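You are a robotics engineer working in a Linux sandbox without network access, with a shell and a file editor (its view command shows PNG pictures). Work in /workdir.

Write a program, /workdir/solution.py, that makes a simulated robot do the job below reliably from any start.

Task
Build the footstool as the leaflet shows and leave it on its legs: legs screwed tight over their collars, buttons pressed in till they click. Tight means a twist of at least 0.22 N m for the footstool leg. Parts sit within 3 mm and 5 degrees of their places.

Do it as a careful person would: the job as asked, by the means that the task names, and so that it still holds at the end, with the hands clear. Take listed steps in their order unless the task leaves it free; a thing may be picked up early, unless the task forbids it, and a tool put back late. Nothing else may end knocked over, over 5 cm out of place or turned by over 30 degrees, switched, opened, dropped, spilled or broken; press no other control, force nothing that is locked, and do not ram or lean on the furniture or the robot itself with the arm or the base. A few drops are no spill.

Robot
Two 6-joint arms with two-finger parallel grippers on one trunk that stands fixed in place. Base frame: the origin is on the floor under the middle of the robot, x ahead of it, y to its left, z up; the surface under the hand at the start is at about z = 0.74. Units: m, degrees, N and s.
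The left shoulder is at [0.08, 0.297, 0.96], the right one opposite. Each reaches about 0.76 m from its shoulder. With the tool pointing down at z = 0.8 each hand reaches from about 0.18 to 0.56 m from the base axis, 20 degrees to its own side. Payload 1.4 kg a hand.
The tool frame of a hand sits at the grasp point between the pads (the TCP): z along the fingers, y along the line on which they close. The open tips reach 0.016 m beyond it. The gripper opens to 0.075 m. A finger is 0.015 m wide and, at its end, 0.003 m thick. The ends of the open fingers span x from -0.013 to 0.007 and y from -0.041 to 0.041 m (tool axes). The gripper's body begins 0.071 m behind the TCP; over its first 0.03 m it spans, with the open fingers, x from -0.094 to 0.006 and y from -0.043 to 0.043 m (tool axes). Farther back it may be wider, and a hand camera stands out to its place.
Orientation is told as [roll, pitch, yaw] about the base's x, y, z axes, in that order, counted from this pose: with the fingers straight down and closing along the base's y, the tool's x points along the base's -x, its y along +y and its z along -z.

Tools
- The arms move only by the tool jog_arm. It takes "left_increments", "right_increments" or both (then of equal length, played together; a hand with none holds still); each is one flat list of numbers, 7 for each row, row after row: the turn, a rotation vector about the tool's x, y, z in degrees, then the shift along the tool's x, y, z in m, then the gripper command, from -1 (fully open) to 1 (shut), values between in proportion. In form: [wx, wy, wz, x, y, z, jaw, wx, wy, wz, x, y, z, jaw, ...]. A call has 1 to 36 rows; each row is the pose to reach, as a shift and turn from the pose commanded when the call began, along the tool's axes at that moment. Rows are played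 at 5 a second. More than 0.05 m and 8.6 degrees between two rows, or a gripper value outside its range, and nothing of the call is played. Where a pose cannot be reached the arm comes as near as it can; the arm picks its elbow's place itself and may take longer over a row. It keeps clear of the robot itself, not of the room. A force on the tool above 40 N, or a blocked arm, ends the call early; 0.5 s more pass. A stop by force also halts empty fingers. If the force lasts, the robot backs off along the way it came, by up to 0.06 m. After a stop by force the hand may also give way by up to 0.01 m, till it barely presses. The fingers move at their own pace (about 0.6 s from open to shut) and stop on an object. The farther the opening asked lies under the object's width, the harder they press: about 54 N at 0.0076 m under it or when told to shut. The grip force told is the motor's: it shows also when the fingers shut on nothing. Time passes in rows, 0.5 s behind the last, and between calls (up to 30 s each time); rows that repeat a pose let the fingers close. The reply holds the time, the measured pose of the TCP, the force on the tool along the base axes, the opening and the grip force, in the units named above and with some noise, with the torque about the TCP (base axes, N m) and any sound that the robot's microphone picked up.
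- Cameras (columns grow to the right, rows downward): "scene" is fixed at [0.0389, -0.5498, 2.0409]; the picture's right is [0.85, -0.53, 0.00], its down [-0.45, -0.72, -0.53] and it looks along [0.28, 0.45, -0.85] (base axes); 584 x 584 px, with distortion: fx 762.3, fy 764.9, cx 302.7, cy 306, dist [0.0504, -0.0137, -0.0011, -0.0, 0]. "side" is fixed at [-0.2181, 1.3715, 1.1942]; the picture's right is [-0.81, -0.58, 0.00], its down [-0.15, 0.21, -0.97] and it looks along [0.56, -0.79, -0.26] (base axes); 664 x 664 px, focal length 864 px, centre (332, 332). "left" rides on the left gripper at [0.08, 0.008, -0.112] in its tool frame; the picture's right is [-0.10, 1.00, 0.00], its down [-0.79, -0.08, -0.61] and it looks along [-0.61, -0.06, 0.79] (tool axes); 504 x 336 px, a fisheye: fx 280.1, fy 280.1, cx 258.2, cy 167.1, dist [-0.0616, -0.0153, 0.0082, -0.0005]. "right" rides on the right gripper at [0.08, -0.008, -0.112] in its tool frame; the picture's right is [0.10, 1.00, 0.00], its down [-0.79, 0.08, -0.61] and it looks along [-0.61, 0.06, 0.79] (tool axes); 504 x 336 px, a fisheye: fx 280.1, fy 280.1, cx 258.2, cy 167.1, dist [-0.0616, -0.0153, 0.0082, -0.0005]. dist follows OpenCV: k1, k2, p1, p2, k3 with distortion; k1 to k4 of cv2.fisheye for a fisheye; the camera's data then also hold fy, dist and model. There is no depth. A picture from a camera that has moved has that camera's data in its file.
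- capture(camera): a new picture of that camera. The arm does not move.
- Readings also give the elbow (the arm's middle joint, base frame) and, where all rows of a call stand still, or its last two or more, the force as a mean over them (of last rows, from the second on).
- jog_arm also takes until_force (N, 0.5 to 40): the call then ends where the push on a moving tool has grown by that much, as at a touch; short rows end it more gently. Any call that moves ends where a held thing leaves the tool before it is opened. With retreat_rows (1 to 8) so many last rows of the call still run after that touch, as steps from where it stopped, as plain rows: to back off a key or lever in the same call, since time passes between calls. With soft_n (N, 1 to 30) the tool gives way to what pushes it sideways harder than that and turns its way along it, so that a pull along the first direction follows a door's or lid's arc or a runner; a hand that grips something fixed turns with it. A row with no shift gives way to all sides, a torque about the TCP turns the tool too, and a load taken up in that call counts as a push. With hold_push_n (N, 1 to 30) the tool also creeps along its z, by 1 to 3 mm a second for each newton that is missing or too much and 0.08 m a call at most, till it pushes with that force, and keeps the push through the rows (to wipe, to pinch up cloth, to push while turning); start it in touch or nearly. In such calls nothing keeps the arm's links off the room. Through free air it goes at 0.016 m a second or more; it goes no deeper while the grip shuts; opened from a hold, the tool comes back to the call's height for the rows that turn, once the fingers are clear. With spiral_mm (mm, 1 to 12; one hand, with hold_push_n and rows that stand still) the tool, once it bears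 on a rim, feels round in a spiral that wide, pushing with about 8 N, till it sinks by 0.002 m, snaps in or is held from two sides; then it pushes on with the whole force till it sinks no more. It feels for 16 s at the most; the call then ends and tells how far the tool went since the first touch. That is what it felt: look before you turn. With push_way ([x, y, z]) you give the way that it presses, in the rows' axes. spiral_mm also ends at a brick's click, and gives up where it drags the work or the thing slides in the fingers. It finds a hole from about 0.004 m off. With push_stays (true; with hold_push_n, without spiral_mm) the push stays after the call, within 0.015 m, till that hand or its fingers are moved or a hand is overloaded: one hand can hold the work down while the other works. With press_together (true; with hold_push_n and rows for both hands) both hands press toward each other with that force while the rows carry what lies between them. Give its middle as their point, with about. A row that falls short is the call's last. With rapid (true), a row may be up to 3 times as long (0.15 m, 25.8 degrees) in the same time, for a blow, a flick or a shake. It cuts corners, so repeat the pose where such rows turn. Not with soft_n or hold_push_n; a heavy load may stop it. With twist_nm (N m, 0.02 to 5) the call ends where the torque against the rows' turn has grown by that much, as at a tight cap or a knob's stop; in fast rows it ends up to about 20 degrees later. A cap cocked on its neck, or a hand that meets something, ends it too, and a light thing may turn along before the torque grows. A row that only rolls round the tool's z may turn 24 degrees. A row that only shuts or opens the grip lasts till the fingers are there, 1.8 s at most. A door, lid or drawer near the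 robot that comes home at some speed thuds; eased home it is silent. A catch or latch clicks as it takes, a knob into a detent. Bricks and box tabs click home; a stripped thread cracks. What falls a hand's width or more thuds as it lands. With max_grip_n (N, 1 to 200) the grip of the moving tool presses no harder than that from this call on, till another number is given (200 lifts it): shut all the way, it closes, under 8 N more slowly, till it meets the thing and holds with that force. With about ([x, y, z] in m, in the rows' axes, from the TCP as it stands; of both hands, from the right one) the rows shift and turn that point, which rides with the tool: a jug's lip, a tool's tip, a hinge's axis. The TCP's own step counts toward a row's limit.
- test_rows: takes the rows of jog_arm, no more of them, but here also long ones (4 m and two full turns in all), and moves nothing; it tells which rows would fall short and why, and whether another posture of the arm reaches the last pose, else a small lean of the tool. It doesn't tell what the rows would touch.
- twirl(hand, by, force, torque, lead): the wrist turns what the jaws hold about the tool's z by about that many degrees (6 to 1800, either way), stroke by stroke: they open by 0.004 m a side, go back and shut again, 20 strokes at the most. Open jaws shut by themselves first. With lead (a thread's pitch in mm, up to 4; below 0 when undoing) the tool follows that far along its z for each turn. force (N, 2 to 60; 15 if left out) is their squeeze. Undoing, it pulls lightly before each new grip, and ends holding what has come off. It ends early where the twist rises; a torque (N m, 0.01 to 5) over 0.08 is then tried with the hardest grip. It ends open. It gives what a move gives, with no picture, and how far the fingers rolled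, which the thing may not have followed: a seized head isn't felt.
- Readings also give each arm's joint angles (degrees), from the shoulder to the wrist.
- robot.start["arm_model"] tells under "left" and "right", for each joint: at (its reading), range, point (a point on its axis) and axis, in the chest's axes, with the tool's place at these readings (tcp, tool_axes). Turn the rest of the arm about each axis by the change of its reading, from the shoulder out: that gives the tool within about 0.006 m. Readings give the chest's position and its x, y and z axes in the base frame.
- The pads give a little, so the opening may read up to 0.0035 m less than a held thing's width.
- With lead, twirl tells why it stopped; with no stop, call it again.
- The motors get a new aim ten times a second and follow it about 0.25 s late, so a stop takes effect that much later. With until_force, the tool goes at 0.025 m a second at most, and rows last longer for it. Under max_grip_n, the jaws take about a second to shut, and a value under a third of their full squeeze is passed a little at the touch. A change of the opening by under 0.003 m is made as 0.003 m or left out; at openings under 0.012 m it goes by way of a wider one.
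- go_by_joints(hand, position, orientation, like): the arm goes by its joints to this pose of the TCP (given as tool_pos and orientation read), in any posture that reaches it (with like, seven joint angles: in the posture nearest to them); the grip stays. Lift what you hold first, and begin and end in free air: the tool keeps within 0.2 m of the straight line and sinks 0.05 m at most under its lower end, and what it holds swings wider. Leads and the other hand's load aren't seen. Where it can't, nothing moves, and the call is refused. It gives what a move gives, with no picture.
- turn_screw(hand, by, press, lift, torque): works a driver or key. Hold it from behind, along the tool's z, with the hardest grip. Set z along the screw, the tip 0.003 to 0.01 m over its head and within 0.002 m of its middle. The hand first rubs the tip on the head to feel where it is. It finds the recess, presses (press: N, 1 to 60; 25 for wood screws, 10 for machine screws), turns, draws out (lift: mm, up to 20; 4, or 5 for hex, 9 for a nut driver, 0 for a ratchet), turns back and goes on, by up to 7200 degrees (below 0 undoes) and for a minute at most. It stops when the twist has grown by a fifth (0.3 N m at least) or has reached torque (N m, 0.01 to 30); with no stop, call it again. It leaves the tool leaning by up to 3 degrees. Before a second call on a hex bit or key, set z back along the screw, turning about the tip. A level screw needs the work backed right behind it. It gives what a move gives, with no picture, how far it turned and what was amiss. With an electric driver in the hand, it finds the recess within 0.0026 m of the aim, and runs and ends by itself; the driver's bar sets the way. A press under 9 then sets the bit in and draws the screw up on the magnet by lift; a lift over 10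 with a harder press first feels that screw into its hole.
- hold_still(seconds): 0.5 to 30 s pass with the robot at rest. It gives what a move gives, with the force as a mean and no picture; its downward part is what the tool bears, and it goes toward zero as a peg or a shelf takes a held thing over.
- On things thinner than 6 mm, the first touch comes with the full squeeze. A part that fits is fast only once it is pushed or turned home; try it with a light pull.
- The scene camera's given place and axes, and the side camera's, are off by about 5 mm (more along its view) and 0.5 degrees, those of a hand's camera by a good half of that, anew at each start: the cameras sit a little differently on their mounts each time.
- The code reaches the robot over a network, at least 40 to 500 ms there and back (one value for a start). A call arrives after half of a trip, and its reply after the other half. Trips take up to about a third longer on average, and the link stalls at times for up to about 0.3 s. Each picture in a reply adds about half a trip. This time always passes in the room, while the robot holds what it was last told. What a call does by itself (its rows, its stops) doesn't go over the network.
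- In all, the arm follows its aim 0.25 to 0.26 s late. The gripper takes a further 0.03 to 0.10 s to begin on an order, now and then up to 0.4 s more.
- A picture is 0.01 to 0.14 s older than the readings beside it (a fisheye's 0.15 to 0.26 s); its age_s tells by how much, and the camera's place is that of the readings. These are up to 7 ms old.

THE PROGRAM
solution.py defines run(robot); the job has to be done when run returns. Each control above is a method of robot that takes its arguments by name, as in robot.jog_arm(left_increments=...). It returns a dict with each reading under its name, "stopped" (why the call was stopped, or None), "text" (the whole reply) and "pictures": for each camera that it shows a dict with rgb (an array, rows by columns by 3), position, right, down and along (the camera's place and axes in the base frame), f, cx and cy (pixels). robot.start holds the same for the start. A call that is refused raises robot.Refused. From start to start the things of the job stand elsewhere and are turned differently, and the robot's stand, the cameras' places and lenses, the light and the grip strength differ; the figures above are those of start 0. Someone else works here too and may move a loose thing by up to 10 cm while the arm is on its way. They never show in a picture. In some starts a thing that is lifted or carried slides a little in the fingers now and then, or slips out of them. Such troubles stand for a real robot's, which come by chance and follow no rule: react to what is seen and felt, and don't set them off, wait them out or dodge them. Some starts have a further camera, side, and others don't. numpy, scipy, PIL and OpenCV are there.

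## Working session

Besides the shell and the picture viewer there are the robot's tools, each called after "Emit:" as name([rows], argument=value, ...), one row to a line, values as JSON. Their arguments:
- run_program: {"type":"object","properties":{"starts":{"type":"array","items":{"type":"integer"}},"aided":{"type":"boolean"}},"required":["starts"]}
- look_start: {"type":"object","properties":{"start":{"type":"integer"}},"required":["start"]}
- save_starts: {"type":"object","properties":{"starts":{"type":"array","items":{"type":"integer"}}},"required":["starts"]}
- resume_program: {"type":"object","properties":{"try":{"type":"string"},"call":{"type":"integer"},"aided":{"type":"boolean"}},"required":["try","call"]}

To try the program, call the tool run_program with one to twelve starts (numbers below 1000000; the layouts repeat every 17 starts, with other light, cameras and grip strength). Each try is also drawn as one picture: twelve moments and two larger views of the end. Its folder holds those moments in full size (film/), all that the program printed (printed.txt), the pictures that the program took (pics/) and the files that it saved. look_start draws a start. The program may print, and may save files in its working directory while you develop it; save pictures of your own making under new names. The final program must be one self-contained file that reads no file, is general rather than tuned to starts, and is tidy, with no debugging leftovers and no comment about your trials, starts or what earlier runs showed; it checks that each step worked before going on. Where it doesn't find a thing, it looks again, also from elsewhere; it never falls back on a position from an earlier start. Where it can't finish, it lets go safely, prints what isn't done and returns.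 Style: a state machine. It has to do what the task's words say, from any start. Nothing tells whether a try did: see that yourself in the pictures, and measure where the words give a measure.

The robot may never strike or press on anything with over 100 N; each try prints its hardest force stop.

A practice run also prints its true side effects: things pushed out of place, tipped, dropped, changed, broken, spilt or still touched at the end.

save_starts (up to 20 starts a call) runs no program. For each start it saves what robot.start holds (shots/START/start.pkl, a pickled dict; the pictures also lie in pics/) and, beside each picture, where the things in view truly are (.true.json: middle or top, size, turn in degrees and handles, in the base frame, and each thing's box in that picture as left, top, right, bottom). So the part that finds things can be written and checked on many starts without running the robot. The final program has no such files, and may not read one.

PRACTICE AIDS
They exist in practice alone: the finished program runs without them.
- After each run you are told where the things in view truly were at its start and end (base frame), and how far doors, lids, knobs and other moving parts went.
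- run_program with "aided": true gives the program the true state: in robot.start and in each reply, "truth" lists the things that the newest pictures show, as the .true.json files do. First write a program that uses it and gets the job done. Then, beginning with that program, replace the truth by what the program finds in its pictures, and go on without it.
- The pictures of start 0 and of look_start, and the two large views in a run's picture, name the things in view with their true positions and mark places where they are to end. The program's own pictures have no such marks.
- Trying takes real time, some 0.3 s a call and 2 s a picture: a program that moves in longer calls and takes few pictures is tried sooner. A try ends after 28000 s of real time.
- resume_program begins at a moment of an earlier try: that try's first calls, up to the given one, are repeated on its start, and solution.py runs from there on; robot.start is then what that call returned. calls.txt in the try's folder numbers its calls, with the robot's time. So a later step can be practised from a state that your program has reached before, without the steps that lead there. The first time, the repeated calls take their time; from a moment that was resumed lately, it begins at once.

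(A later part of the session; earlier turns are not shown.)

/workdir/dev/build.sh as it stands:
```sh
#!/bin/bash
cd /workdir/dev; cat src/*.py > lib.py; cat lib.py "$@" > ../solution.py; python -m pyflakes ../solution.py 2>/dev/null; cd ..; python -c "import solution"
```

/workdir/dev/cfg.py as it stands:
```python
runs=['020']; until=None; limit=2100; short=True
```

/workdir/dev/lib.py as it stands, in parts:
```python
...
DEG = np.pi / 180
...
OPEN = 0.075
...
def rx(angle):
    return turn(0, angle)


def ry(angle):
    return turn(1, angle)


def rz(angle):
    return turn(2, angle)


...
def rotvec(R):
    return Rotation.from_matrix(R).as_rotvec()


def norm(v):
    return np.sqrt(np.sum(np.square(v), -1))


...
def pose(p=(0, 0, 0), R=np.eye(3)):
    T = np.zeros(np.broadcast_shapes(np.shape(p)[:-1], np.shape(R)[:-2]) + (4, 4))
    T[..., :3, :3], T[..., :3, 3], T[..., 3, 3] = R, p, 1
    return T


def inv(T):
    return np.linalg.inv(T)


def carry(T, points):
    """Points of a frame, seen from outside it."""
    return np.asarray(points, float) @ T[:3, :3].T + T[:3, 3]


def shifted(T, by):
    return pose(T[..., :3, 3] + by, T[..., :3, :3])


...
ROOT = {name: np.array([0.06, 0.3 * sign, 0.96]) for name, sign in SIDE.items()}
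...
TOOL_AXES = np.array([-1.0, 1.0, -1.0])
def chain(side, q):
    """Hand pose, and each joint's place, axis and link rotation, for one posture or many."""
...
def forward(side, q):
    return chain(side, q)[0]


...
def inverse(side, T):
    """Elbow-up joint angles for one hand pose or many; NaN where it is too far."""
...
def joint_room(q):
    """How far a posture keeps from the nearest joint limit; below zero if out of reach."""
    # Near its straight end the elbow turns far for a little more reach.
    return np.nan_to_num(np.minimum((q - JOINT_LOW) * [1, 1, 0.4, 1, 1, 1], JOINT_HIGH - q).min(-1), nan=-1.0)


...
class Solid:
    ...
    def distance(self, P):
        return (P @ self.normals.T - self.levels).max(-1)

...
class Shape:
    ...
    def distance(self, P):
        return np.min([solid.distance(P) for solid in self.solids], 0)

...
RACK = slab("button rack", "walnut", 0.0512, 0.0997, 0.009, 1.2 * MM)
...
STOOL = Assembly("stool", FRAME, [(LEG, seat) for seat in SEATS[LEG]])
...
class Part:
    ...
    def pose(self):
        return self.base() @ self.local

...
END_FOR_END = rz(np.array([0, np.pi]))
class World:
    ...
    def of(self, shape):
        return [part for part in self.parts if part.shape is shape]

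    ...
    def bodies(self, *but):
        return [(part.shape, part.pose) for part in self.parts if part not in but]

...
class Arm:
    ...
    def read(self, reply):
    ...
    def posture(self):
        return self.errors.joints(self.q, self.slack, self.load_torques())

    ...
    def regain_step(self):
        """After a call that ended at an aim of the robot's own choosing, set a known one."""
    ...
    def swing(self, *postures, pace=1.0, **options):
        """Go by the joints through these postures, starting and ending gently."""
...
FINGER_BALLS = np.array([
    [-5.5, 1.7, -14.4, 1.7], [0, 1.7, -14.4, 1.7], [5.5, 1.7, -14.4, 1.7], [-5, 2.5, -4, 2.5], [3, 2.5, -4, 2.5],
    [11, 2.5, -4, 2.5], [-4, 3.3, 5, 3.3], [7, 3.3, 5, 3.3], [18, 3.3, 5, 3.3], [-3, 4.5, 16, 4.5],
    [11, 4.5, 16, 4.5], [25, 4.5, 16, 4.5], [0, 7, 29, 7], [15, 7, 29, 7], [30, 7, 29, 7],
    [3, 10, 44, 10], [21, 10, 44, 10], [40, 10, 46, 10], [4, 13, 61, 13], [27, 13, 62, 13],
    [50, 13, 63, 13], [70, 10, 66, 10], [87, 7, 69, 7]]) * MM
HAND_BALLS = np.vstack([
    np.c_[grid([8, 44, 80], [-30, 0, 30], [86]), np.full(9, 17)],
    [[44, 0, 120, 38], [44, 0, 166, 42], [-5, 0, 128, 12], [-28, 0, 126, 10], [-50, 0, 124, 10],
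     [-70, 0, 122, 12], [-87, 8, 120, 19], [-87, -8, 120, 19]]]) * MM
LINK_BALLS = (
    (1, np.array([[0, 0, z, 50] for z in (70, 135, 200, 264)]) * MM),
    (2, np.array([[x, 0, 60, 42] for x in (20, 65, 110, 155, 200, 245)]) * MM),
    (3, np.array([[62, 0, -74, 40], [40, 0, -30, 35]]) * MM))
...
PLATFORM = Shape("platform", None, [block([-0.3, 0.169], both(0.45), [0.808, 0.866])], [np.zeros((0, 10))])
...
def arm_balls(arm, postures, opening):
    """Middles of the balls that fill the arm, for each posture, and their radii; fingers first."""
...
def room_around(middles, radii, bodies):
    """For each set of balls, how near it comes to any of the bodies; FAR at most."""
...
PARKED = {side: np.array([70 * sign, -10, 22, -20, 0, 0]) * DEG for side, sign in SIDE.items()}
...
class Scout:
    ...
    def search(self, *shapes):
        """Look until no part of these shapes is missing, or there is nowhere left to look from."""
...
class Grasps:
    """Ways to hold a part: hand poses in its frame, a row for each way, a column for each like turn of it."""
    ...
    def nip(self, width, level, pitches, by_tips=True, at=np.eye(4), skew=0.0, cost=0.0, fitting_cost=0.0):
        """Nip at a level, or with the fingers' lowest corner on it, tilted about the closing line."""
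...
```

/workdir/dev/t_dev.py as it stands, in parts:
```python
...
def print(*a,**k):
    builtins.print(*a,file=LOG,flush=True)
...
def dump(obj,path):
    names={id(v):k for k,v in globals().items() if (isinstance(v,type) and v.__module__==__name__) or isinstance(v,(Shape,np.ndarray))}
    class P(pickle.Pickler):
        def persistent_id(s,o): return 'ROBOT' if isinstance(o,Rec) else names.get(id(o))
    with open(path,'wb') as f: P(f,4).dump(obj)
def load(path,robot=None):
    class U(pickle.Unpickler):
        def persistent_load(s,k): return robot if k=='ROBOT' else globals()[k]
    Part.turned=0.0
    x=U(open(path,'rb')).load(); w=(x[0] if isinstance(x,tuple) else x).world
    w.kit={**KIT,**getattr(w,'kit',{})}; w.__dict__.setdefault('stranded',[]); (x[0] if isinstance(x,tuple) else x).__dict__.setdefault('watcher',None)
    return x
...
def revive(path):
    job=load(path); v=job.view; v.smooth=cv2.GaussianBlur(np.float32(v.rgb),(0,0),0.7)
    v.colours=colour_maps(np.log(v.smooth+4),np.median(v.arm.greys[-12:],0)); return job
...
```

View /workdir/view/a.png

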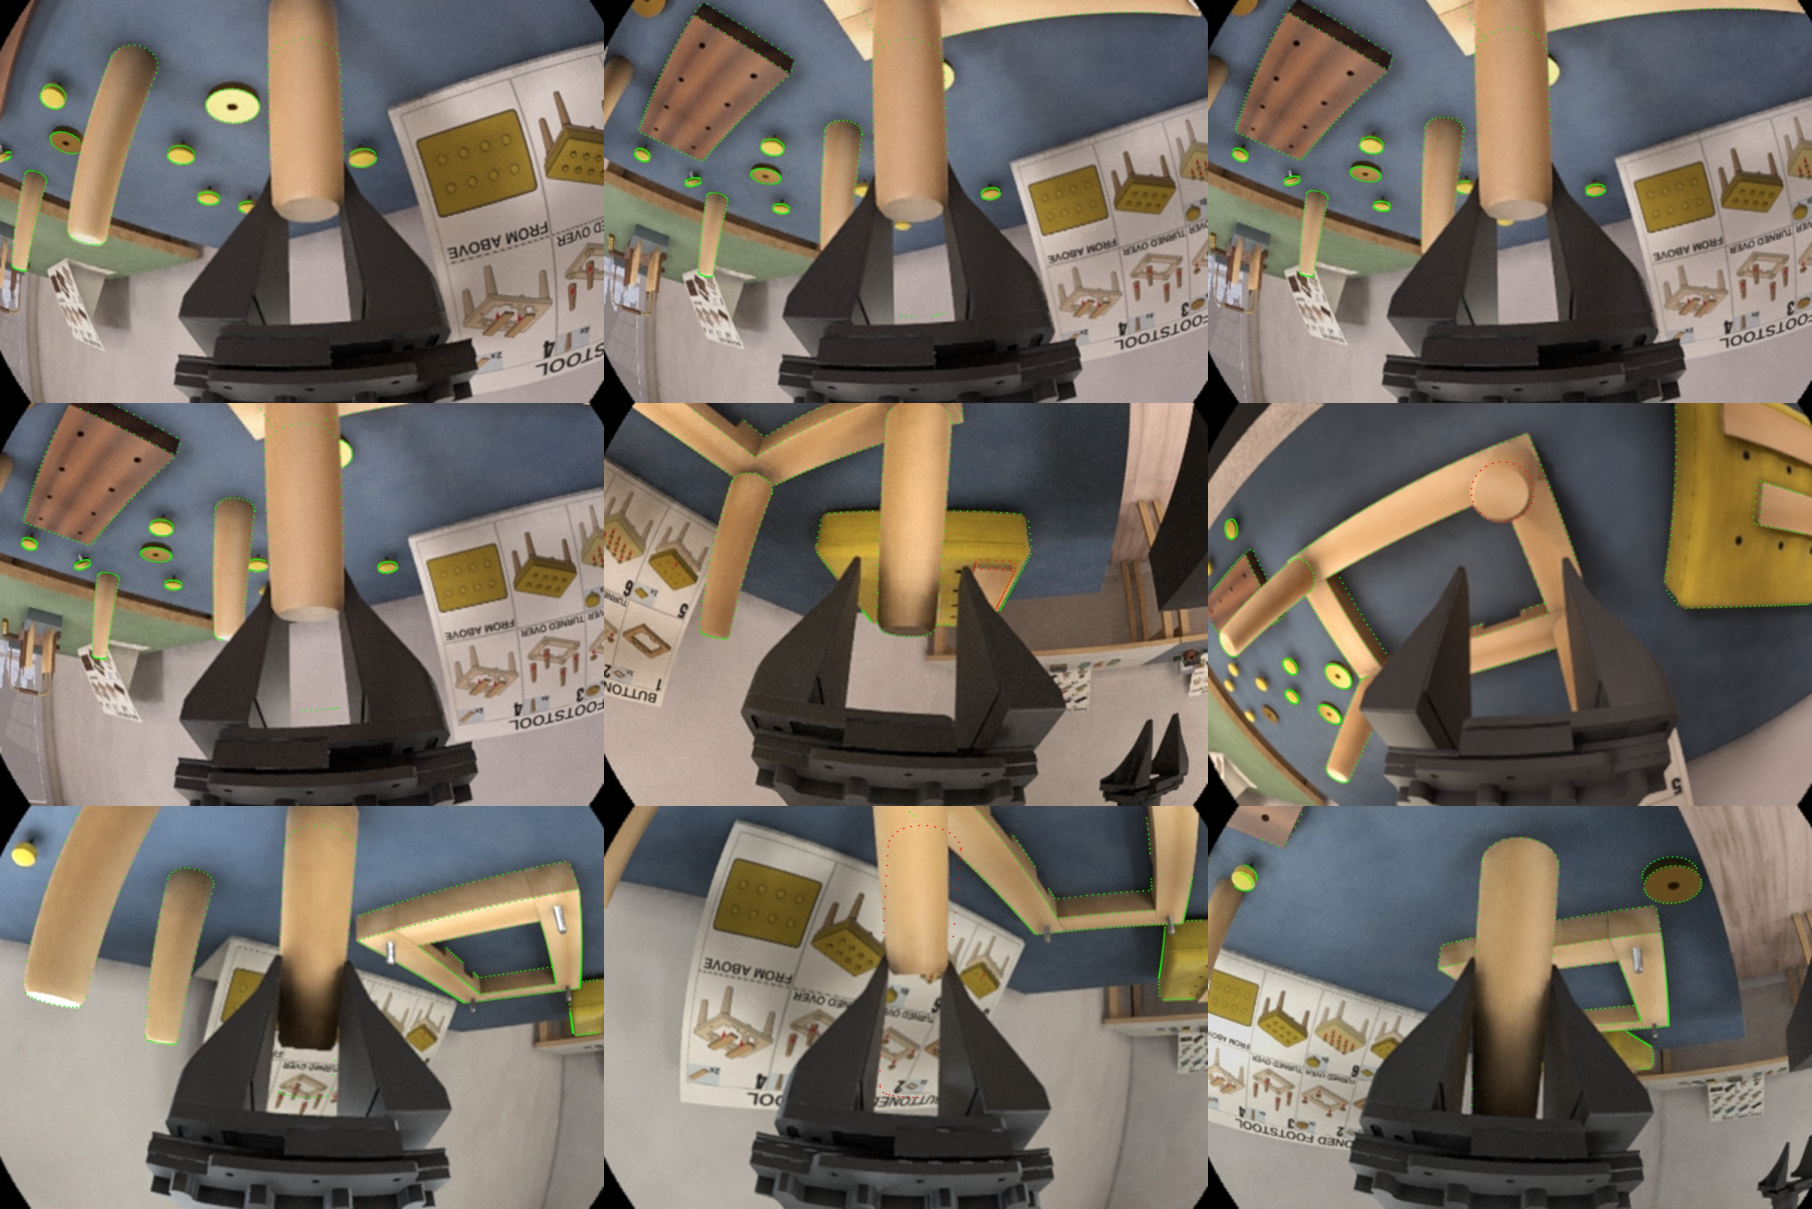

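```bash
cd /workdir/runs; for d in 01[5-9]_* 020_*; do [ -f $d/log.txt ] && echo "$d picks $(grep -c '^lifted' $d/log.txt) slid $(grep -c '^slid' $d/log.txt) left $(grep -c 'STOP.*left the tool' $d/log.txt) : $(grep -A2 '^lifted' $d/log.txt | tr -d '[]' | awk '/^lifted/{z=$4} /^ see/{m=$NF} /^seen/{if (z-$4>2.5) printf "%s(%.0f) ", m, z-$4}')"; done | grep -v 'slid 0 left 0 : $' ; cat 01[5-9]_*/log.txt 020_*/log.txt | grep -c '^lifted'; cd ../dev; cat > /tmp/g.py <<'E'
exec(open('/workdir/dev/lib.py').read()); import os; os.chdir('/tmp'); exec(open('/workdir/dev/t_dev.py').read()); print=builtins.print
for f in ('020_start14/look162','020_start14/look168','020_start15/look106','020_start15/look114','020_start15/look120'):
    j=revive('/workdir/runs/%s.pkl'%f); a=j.view.arm
    m,r=arm_balls(a,a.posture[None],a.opening)
    print(f,a.posture/DEG,a.pose[:3,3],'aim-q',(a.aim-a.q)/DEG,[(s.name,round(room_around(m,r,[(s,T)])[0]*1000)) for s,T in j.world.bodies()+j.world.fixtures if room_around(m,r,[(s,T)])[0]<.05], j.world.of(RACK)[0].place, a.held and a.held.place)
E
python /tmp/g.py
```

```text
018_start14 picks 0 slid 0 left 3 : 
018_start15 picks 0 slid 0 left 1 : 
018_start9 picks 0 slid 0 left 1 : 
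020_start0 picks 11 slid 2 left 4 : 
020_start12 picks 8 slid 0 left 1 : leg:0.70/28(6) 
020_start14 picks 10 slid 0 left 0 : but:1.00/8(3) 
020_start15 picks 11 slid 1 left 0 : leg:0.65/13(13) leg:0.85/22(23) 
020_start16 picks 10 slid 0 left 2 : 
71
020_start14/look162 [ 50.24  18.18  32.16 -83.96  -2.24  -5.28] [0.32 0.01 0.84] aim-q [ 0.34 -1.53  0.63 -1.48 -0.83 -0.5 ] [('leg', -1), ('platform', 32)] [ 0.37 -0.21  0.75] [0.32 0.01 0.83]
020_start14/look168 [ 50.92  14.84  31.32 -85.72  -3.37  -5.23] [0.33 0.02 0.87] aim-q [ 0.07 -1.07 -1.37  1.14  0.81  0.51] [('leg', 9), ('platform', 48)] [ 0.37 -0.21  0.75] None
020_start15/look106 [ 31.45  47.22 -22.66 -68.41   4.48   3.56] [0.58 0.01 0.89] aim-q [ 0.34  1.31 -2.12  0.81 -0.48 -0.52] [('leg', -3)] [ 0.37 -0.21  0.75] [0.59 0.03 0.87]
020_start15/look114 [  37.58    9.2    46.06 -106.33   41.39   16.32] [0.32 0.01 0.89] aim-q [ 0.27 -1.14  0.58 -1.52  1.3   0.86] [('leg', -1)] [ 0.37 -0.21  0.75] [0.32 0.03 0.84]
020_start15/look120 [  30.83    6.36   56.91 -115.16   49.51   21.45] [ 0.31 -0.03  0.88] aim-q [-0.32 -0.95  0.6   0.98  0.89  0.47] [] [ 0.37 -0.21  0.75] None
```

```bash
cd /workdir/dev; cat > x_body.py <<'E'

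def experiment(job,state):
    a=job.arms[0]; r=a.robot; out=[]
    a.regain_step()
    job.arms[1].swing(PARKED['left'])
    dice=np.random.default_rng(1)
    def rows(Ts):
        back=inv(forward(a.side,a.aim)); n=[]
        for T in Ts:
            s=back@T; n+=[*(rotvec(s[:3,:3])*TOOL_AXES/DEG),*(s[:3,3]*TOOL_AXES),-1]
        return [float(v) for v in n]
    while len(out)<110:
        R=rz(dice.uniform(-100,140)*DEG)@ry(dice.uniform(-30,30)*DEG); y=dice.uniform(-.6,.25); z=dice.choice([.75,.78,.81,.84,.88,.95,1.0])
        Ts=[pose([x,y,z],R) for x in np.arange(.33,.1,-.007)]
        ok=np.cumprod(joint_room(inverse(a.side,np.array(Ts)))>2*DEG).sum()
        if ok<15: continue
        t=r.test_rows(right_increments=rows(Ts[:ok]))['text']; out.append((np.array(Ts[:ok]),t))
    pickle.dump(out,open('probe.pkl','wb'))
E
./build.sh t_dev.py x_body.py
```

```text
(no output)
```

Emit:
run_program(starts=[6], aided=true)

```text
start 6: the program ran to its end; ended at 14 s after 113 calls; force stops 0; side effects: none; picture: runs/021_start6/film.png
truly, at the start (base frame, m): footstool frame middle [0.432, 0.046, 0.762], turned -92.0 degrees; leg collar middle [0.598, -0.004, 0.744], turned 67.0 degrees; leg collar middle [0.376, -0.163, 0.744], turned -115.0 degrees; leg collar middle [0.225, -0.23, 0.744], turned 43.0 degrees; leg collar middle [0.56, -0.502, 0.744], turned -92.0 degrees; footstool slat middle [0.235, 0.105, 0.746], turned -22.0 degrees; footstool slat middle [0.288, -0.076, 0.746], turned -2.0 degrees; footstool pad middle [0.387, 0.375, 0.767], turned -79.0 degrees; footstool leg middle [0.502, -0.189, 0.805], turned 4.0 degrees; footstool leg middle [0.385, -0.501, 0.805], turned 150.0 degrees; footstool leg middle [0.604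, -0.18, 0.805], turned -3.0 degrees; footstool leg middle [0.229, -0.404, 0.805], turned 1.0 degrees; footstool button middle [0.573, -0.302, 0.751], turned 66.0 degrees; footstool button middle [0.532, -0.379, 0.751], turned 138.0 degrees; footstool button middle [0.643, -0.268, 0.751], turned 73.0 degrees; footstool button middle [0.437, -0.238, 0.751], turned 159.0 degrees
truly, at the end (base frame, m): footstool frame middle [0.432, 0.046, 0.762], turned -92.0 degrees; leg collar middle [0.598, -0.004, 0.744], turned 67.0 degrees; leg collar middle [0.376, -0.163, 0.744], turned -115.0 degrees; leg collar middle [0.225, -0.23, 0.744], turned 43.0 degrees; leg collar middle [0.56, -0.502, 0.744], turned -92.0 degrees; footstool slat middle [0.235, 0.105, 0.746], turned -22.0 degrees; footstool slat middle [0.288, -0.076, 0.746], turned -2.0 degrees; footstool pad middle [0.387, 0.375, 0.767], turned -79.0 degrees; footstool leg middle [0.502, -0.189, 0.805], turned 4.0 degrees; footstool leg middle [0.385, -0.501, 0.805], turned 150.0 degrees; footstool leg middle [0.604, -0.18, 0.805], turned -3.0 degrees; footstool leg middle [0.229, -0.404, 0.805], turned 1.0 degrees; footstool button middle [0.573, -0.302, 0.751], turned 66.0 degrees; footstool button middle [0.532, -0.379, 0.751], turned 138.0 degrees; footstool button middle [0.643, -0.268, 0.751], turned 73.0 degrees; footstool button middle [0.437, -0.238, 0.751], turned 159.0 degrees
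ended None t 5.7 real 53 cpu 1
```

```bash
cd /workdir/dev; cat > /tmp/g.py <<'E'
exec(open('/workdir/dev/lib.py').read()); import pickle,re
np.set_printoptions(precision=0,suppress=True,linewidth=200)
D=pickle.load(open('/workdir/runs/021_start6/probe.pkl','rb'))
print(D[0][1][:400]); print(D[1][1][:400])
R=[];F=[]
for Ts,t in D:
    m=re.search(r"row (\d+): ([^;]*)",t)
    i=int(m.group(1))-1 if m else len(Ts)-1
    q=inverse('right',Ts[i]); T,pl,_,li=chain('right',q)
    fb=FINGER_BALLS+[0,OPEN/2,0,0]; B=np.vstack([fb,fb*[1,-1,1,1],HAND_BALLS]); M=carry(T,B[:,:3])
    L=np.vstack([np.c_[b[:,:3]@li[j].T+pl[j],b[:,3]] for j,b in LINK_BALLS[1:]]); M=np.vstack([M,L[:,:3]]); rad=np.r_[B[:,3],L[:,3]]
    d=PLATFORM.distance(M)-rad
    (R if m else F).append((round(d.min()*1000),d.argmin()-46,Ts[i][:3,3]*1000,M[d.argmin()]*1000,m and m.group(2)[-12:]))
for r in sorted(R,key=lambda r:r[0])[::2]: print(*r)
print('free',sorted(f[0] for f in F))
E
python /tmp/g.py
```

```text
every row is in reach
right hand would fall short: row 28, 29, 30, 31, 32, 33 (row 28: the arm would meet the robot's body; short by 0.005 m and 0.0 degrees; no clear posture reaches the last pose from here; it does with the tool turned by [7.0, 13.0, 0.0] degrees about the base axes)
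-23 16 [260. -35. 750.] [163. -26. 862.] robot's body
-17 16 [ 197. -524.  780.] [ 171. -395.  850.] robot's body
-16 0 [ 155. -414.  750.] [ 169. -451.  833.] robot's body
-14 -40 [ 176. -474.  840.] [ 158. -438.  846.] robot's body
-14 -4 [ 218. -437.  750.] [ 168. -443.  817.] robot's body
-13 -31 [ 155. -492.  810.] [ 166. -445.  854.] robot's body
-13 -46 [ 134. -465.  840.] [ 158. -433.  828.] robot's body
-12 2 [169.  80. 780.] [174. 110. 866.] robot's body
-12 -29 [218. -60. 810.] [167. -36. 863.] robot's body
-11 15 [225. -28. 810.] [ 119. -110.  874.] robot's body
-11 -37 [190.  62. 840.] [162.  94. 854.] robot's body
-11 -28 [ 218. -408.  780.] [ 171. -372.  833.] robot's body
-10 0 [190. -12. 780.] [176. -40. 866.] robot's body
-10 -28 [ 225. -220.  810.] [ 172. -239.  866.] robot's body
-10 2 [ 162. -466.  780.] [ 176. -437.  866.] robot's body
-10 -35 [ 211. -172.  840.] [ 164. -164.  859.] robot's body
-9 -14 [197. -51. 840.] [165. -80. 852.] robot's body
-9 -28 [204.  73. 780.] [173. 113. 841.] robot's body
-9 -31 [ 190. -176.  810.] [ 170. -133.  854.] robot's body
-9 -37 [ 204. -246.  840.] [ 165. -231.  856.] robot's body
-9 -5 [190. 111. 780.] [173.  62. 840.] robot's body
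-8 -31 [ 162. -467.  780.] [ 171. -419.  823.] robot's body
-8 -37 [183. -63. 840.] [165. -24. 853.] robot's body
-8 -5 [ 211. -280.  810.] [ 170. -309.  871.] robot's body
-8 -28 [218. -84. 810.] [169. -69. 871.] robot's body
-7 -11 [169. -44. 780.] [169. -89. 808.] robot's body
-7 -14 [ 204. -365.  840.] [ 166. -383.  856.] robot's body
-7 -5 [ 211. -265.  750.] [ 175. -305.  808.] robot's body
-6 -29 [225. 122. 810.] [173. 103. 864.] robot's body
-6 -37 [ 204. -261.  840.] [ 168. -238.  855.] robot's body
-6 -27 [ 225. -368.  810.] [ 172. -348.  873.] robot's body
-5 1 [ 141. -424.  750.] [ 181. -433.  826.] robot's body
-3 -44 [ 120. -175.  880.] [  85. -192.  865.] robot's body
-3 -24 [ 267. -103.  780.] [173. -53. 835.] robot's body
-3 -23 [ 155. -383.  880.] [ 116. -387.  865.] robot's body
-2 -23 [ 190. -378.  880.] [ 168. -411.  866.] robot's body
4 -24 [253.  17. 780.] [180.  46. 870.] robot's body
22 -46 [ 204. -276.  840.] [ 193. -238.  826.] robot's body
67 -46 [ 134. -364.  950.] [ 173. -360.  935.] robot's body
67 -23 [ 197. -285.  950.] [ 189. -323.  935.] robot's body
68 -46 [ 148. -287.  950.] [ 152. -248.  935.] robot's body
free [-3, -3, -3, -3, -3, -3, 9, 15, 20, 40, 55, 67, 67, 67, 67, 67, 67, 68, 71, 81, 107, 109, 115, 117, 117, 117, 118, 123]
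```

```bash
cd /workdir/dev; cat >> /tmp/g.py <<'E'
print('----')
for Ts,t in D+[(forward('right',np.array([[12.92,3.21,57.73,-59.09,1.3,1.19]])*DEG),'row 1: x')]:
    m=re.search(r"row (\d+): ([^;]*)",t)
    i=int(m.group(1))-1 if m else len(Ts)-1
    q=inverse('right',Ts[i]); T,pl,_,li=chain('right',q)
    fb=FINGER_BALLS+[0,OPEN/2,0,0]; B=np.vstack([fb,fb*[1,-1,1,1],HAND_BALLS]); M=carry(T,B[:,:3])
    L=np.vstack([np.c_[b[:,:3]@li[j].T+pl[j],b[:,3]] for j,b in LINK_BALLS]); M=np.vstack([M,L[-2:,:3]]); rad=np.r_[B[:,3],L[-2:,3]]
    d=PLATFORM.distance(M)-rad
    col=norm(M-np.c_[np.tile(ROOT['right'][:2],(len(M),1)),np.clip(M[:,2],.86,.96)])-rad
    up=(cdist(M,L[:4,:3])-L[:4,3]).min(1)-rad
    if d.min()>0 and min(col.min()-.05,up.min())<.02: print(bool(m),round(col.min()*1000),col.argmin()-46,round(M[col.argmin(),2]*1000),round(up.min()*1000),up.argmin()-46)
E
python /tmp/g.py | sed -n '/----/,$p' | sort
```

```text
----
False 121 15 1080 11 15
True 53 15 923 48 15
True 55 16 1023 -9 16
True 56 16 1023 -10 16
True 58 16 971 12 16
True 60 -8 992 22 -5
True 62 16 943 54 16
True 70 -24 1019 22 -24
True 76 -14 966 -12 16
True 78 -23 937 -19 16
```

```bash
cd /workdir/dev; sed -n '/^def rot/,/^def chain/p' src/00_head.py | grep -v '^$' | head -90; sed -n '/^class Trace/,$p' src/25_trace.py | grep -n 'match\|bare\|share\|contour'
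```

```text
def rot(vector):
    return cv2.Rodrigues(np.array(vector, float))[0]
def rotvec(R):
    return Rotation.from_matrix(R).as_rotvec()
def norm(v):
    return np.sqrt(np.sum(np.square(v), -1))
def unit(v):
    return v / (norm(v)[..., None] + 1e-12)
def cross(a, b):
    a, b = np.asarray(a), np.asarray(b)
    return a[..., [1, 2, 0]] * b[..., [2, 0, 1]] - a[..., [2, 0, 1]] * b[..., [1, 2, 0]]
def wrap(angle, period=2 * np.pi):
    return (angle + period / 2) % period - period / 2
def pose(p=(0, 0, 0), R=np.eye(3)):
    T = np.zeros(np.broadcast_shapes(np.shape(p)[:-1], np.shape(R)[:-2]) + (4, 4))
    T[..., :3, :3], T[..., :3, 3], T[..., 3, 3] = R, p, 1
    return T
def inv(T):
    return np.linalg.inv(T)
def carry(T, points):
    """Points of a frame, seen from outside it."""
    return np.asarray(points, float) @ T[:3, :3].T + T[:3, 3]
def shifted(T, by):
    return pose(T[..., :3, 3] + by, T[..., :3, :3])
def moved(T, twist):
    """The pose shifted by twist[:3] and turned about its own origin by twist[3:]."""
    return pose(T[:3, 3] + twist[:3], rot(twist[3:]) @ T[:3, :3])
def gap(A, B):
    """The twist that takes pose A to pose B."""
    return np.r_[B[:3, 3] - A[:3, 3], rotvec(B[:3, :3] @ A[:3, :3].T)]
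def lever(arm):
    """Matrix that refers a twist to a point that lies this far from its own."""
    A = np.eye(6)
    A[:3, 3:] = cross(np.eye(3), arm).T
    return A
def heading(T):
    return np.arctan2(T[1, 0], T[0, 0])
def lean(T):
    return np.arccos(np.clip(T[..., 2, 2], -1, 1))
# ---------------------------------------------------------------- the arms as drawn
SIDE = {"left": 1.0, "right": -1.0}
ROOT = {name: np.array([0.06, 0.3 * sign, 0.96]) for name, sign in SIDE.items()}
LINKS = np.array([[0.02, 0, 0], [0, 0, 0.264], [0.245, 0, 0.06], [0, 0, -0.074],
                  [0, 0, 0], [-0.044, 0, -0.1663]])
JOINT_AXES = (2, 1, 1, 1, 0, 2)
JOINT_LOW = np.array([-140, -80, -66, -172, -83, -113]) * DEG
JOINT_HIGH = np.array([140, 113, 78, -5, 83, 113]) * DEG
TOOL_AXES = np.array([-1.0, 1.0, -1.0])
def chain(side, q):
2:    """The outline that a shape should show at a pose, and how it must move to match the picture."""
9:        self.match = self.foreign = self.bare = 0.0
16:        P, out, contour = self.shape.outline(carry(inv(T), eye))
21:        self.share = (shown & contour).sum() / max(1, (own & contour).sum())
22:        self.points, self.out, self.contour = P[shown], out[shown], contour[shown]
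41:        some = np.flatnonzero(self.contour)[::1 + self.contour.sum() // 50]
55:        cooling = np.maximum(0, change @ [-0.6, -0.4, 0.85]) * self.contour[:, None]
85:        """Fit the pose, which is known beforehand to within this covariance. Tells if it matches."""
86:        if self.contour.sum() < 8:
93:            if self.contour.sum() < 8:
96:            misfit, clear = self.edges(pixels + across * (self.swell * self.contour)[:, None], across, reach)
98:            trust = clear * np.where(self.contour, 1, 0.4 * (reach < 3)) / crowding + 1e-9
99:            J, noise, count = np.c_[J, self.contour], self.NOISE / np.sqrt(trust), len(pixels)
108:        inside = self.view.shows("table", pixels - 2.5 * across)[self.contour] < 0.5
109:        self.match = np.mean(inside & ((np.abs(self.left) < 1) & (clear > 0.1))[self.contour])
110:        self.bare = 1 - inside.mean()
111:        self.foreign = np.mean(self.view.shows("warm", pixels - 2.5 * across)[self.contour] < 0.35)
113:        return self.match > 0.55 and self.foreign < 0.35
119:        share = info[:6, 6] / (info[6, 6] + 0.2 ** -2)
120:        info, pull = info[:6, :6] - np.outer(share, info[6, :6]), pull[:6] - share * pull[6]
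```

```bash
cd /workdir/dev; cat > /tmp/g.py <<'E'
exec(open('/workdir/dev/lib.py').read())
fb=FINGER_BALLS+[0,.03,0,0]; B=np.vstack([fb,fb*[1,-1,1,1],HAND_BALLS]); B=B[B[:,2]>.02]
for p in range(-45,41,5):
    best=[]
    for a in np.arange(-.08,.08,.002):
        T=Grasps(END_FOR_END,0,0,0,0).nip(.04,-.0105,[p],at=pose(.08*Y,rx(np.pi))@pose(a*X)).poses[0,0]
        best.append((min((STOOL.distance(carry(shifted(T,-u*Z),B[:,:3]))-B[:,3]).min() for u in (0,.015,.03,.05)),a))
    print(p,'%.1f %.3f'%(max(best)[0]*1000,max(best)[1]),end='; ')
E
python /tmp/g.py
```

```text
-45 -2.4 0.078; -40 8.5 0.078; -35 5.7 0.070; -30 2.9 0.062; -25 1.5 0.052; -20 -0.3 0.044; -15 -0.6 0.034; -10 -0.5 0.024; -5 -0.0 0.014; 0 1.0 0.004; 5 2.6 -0.006; 10 5.0 -0.018; 15 5.5 -0.030; 20 5.3 -0.044; 25 4.7 -0.058; 30 6.1 -0.070; 35 1.7 -0.078; 40 -8.8 -0.078; 
```

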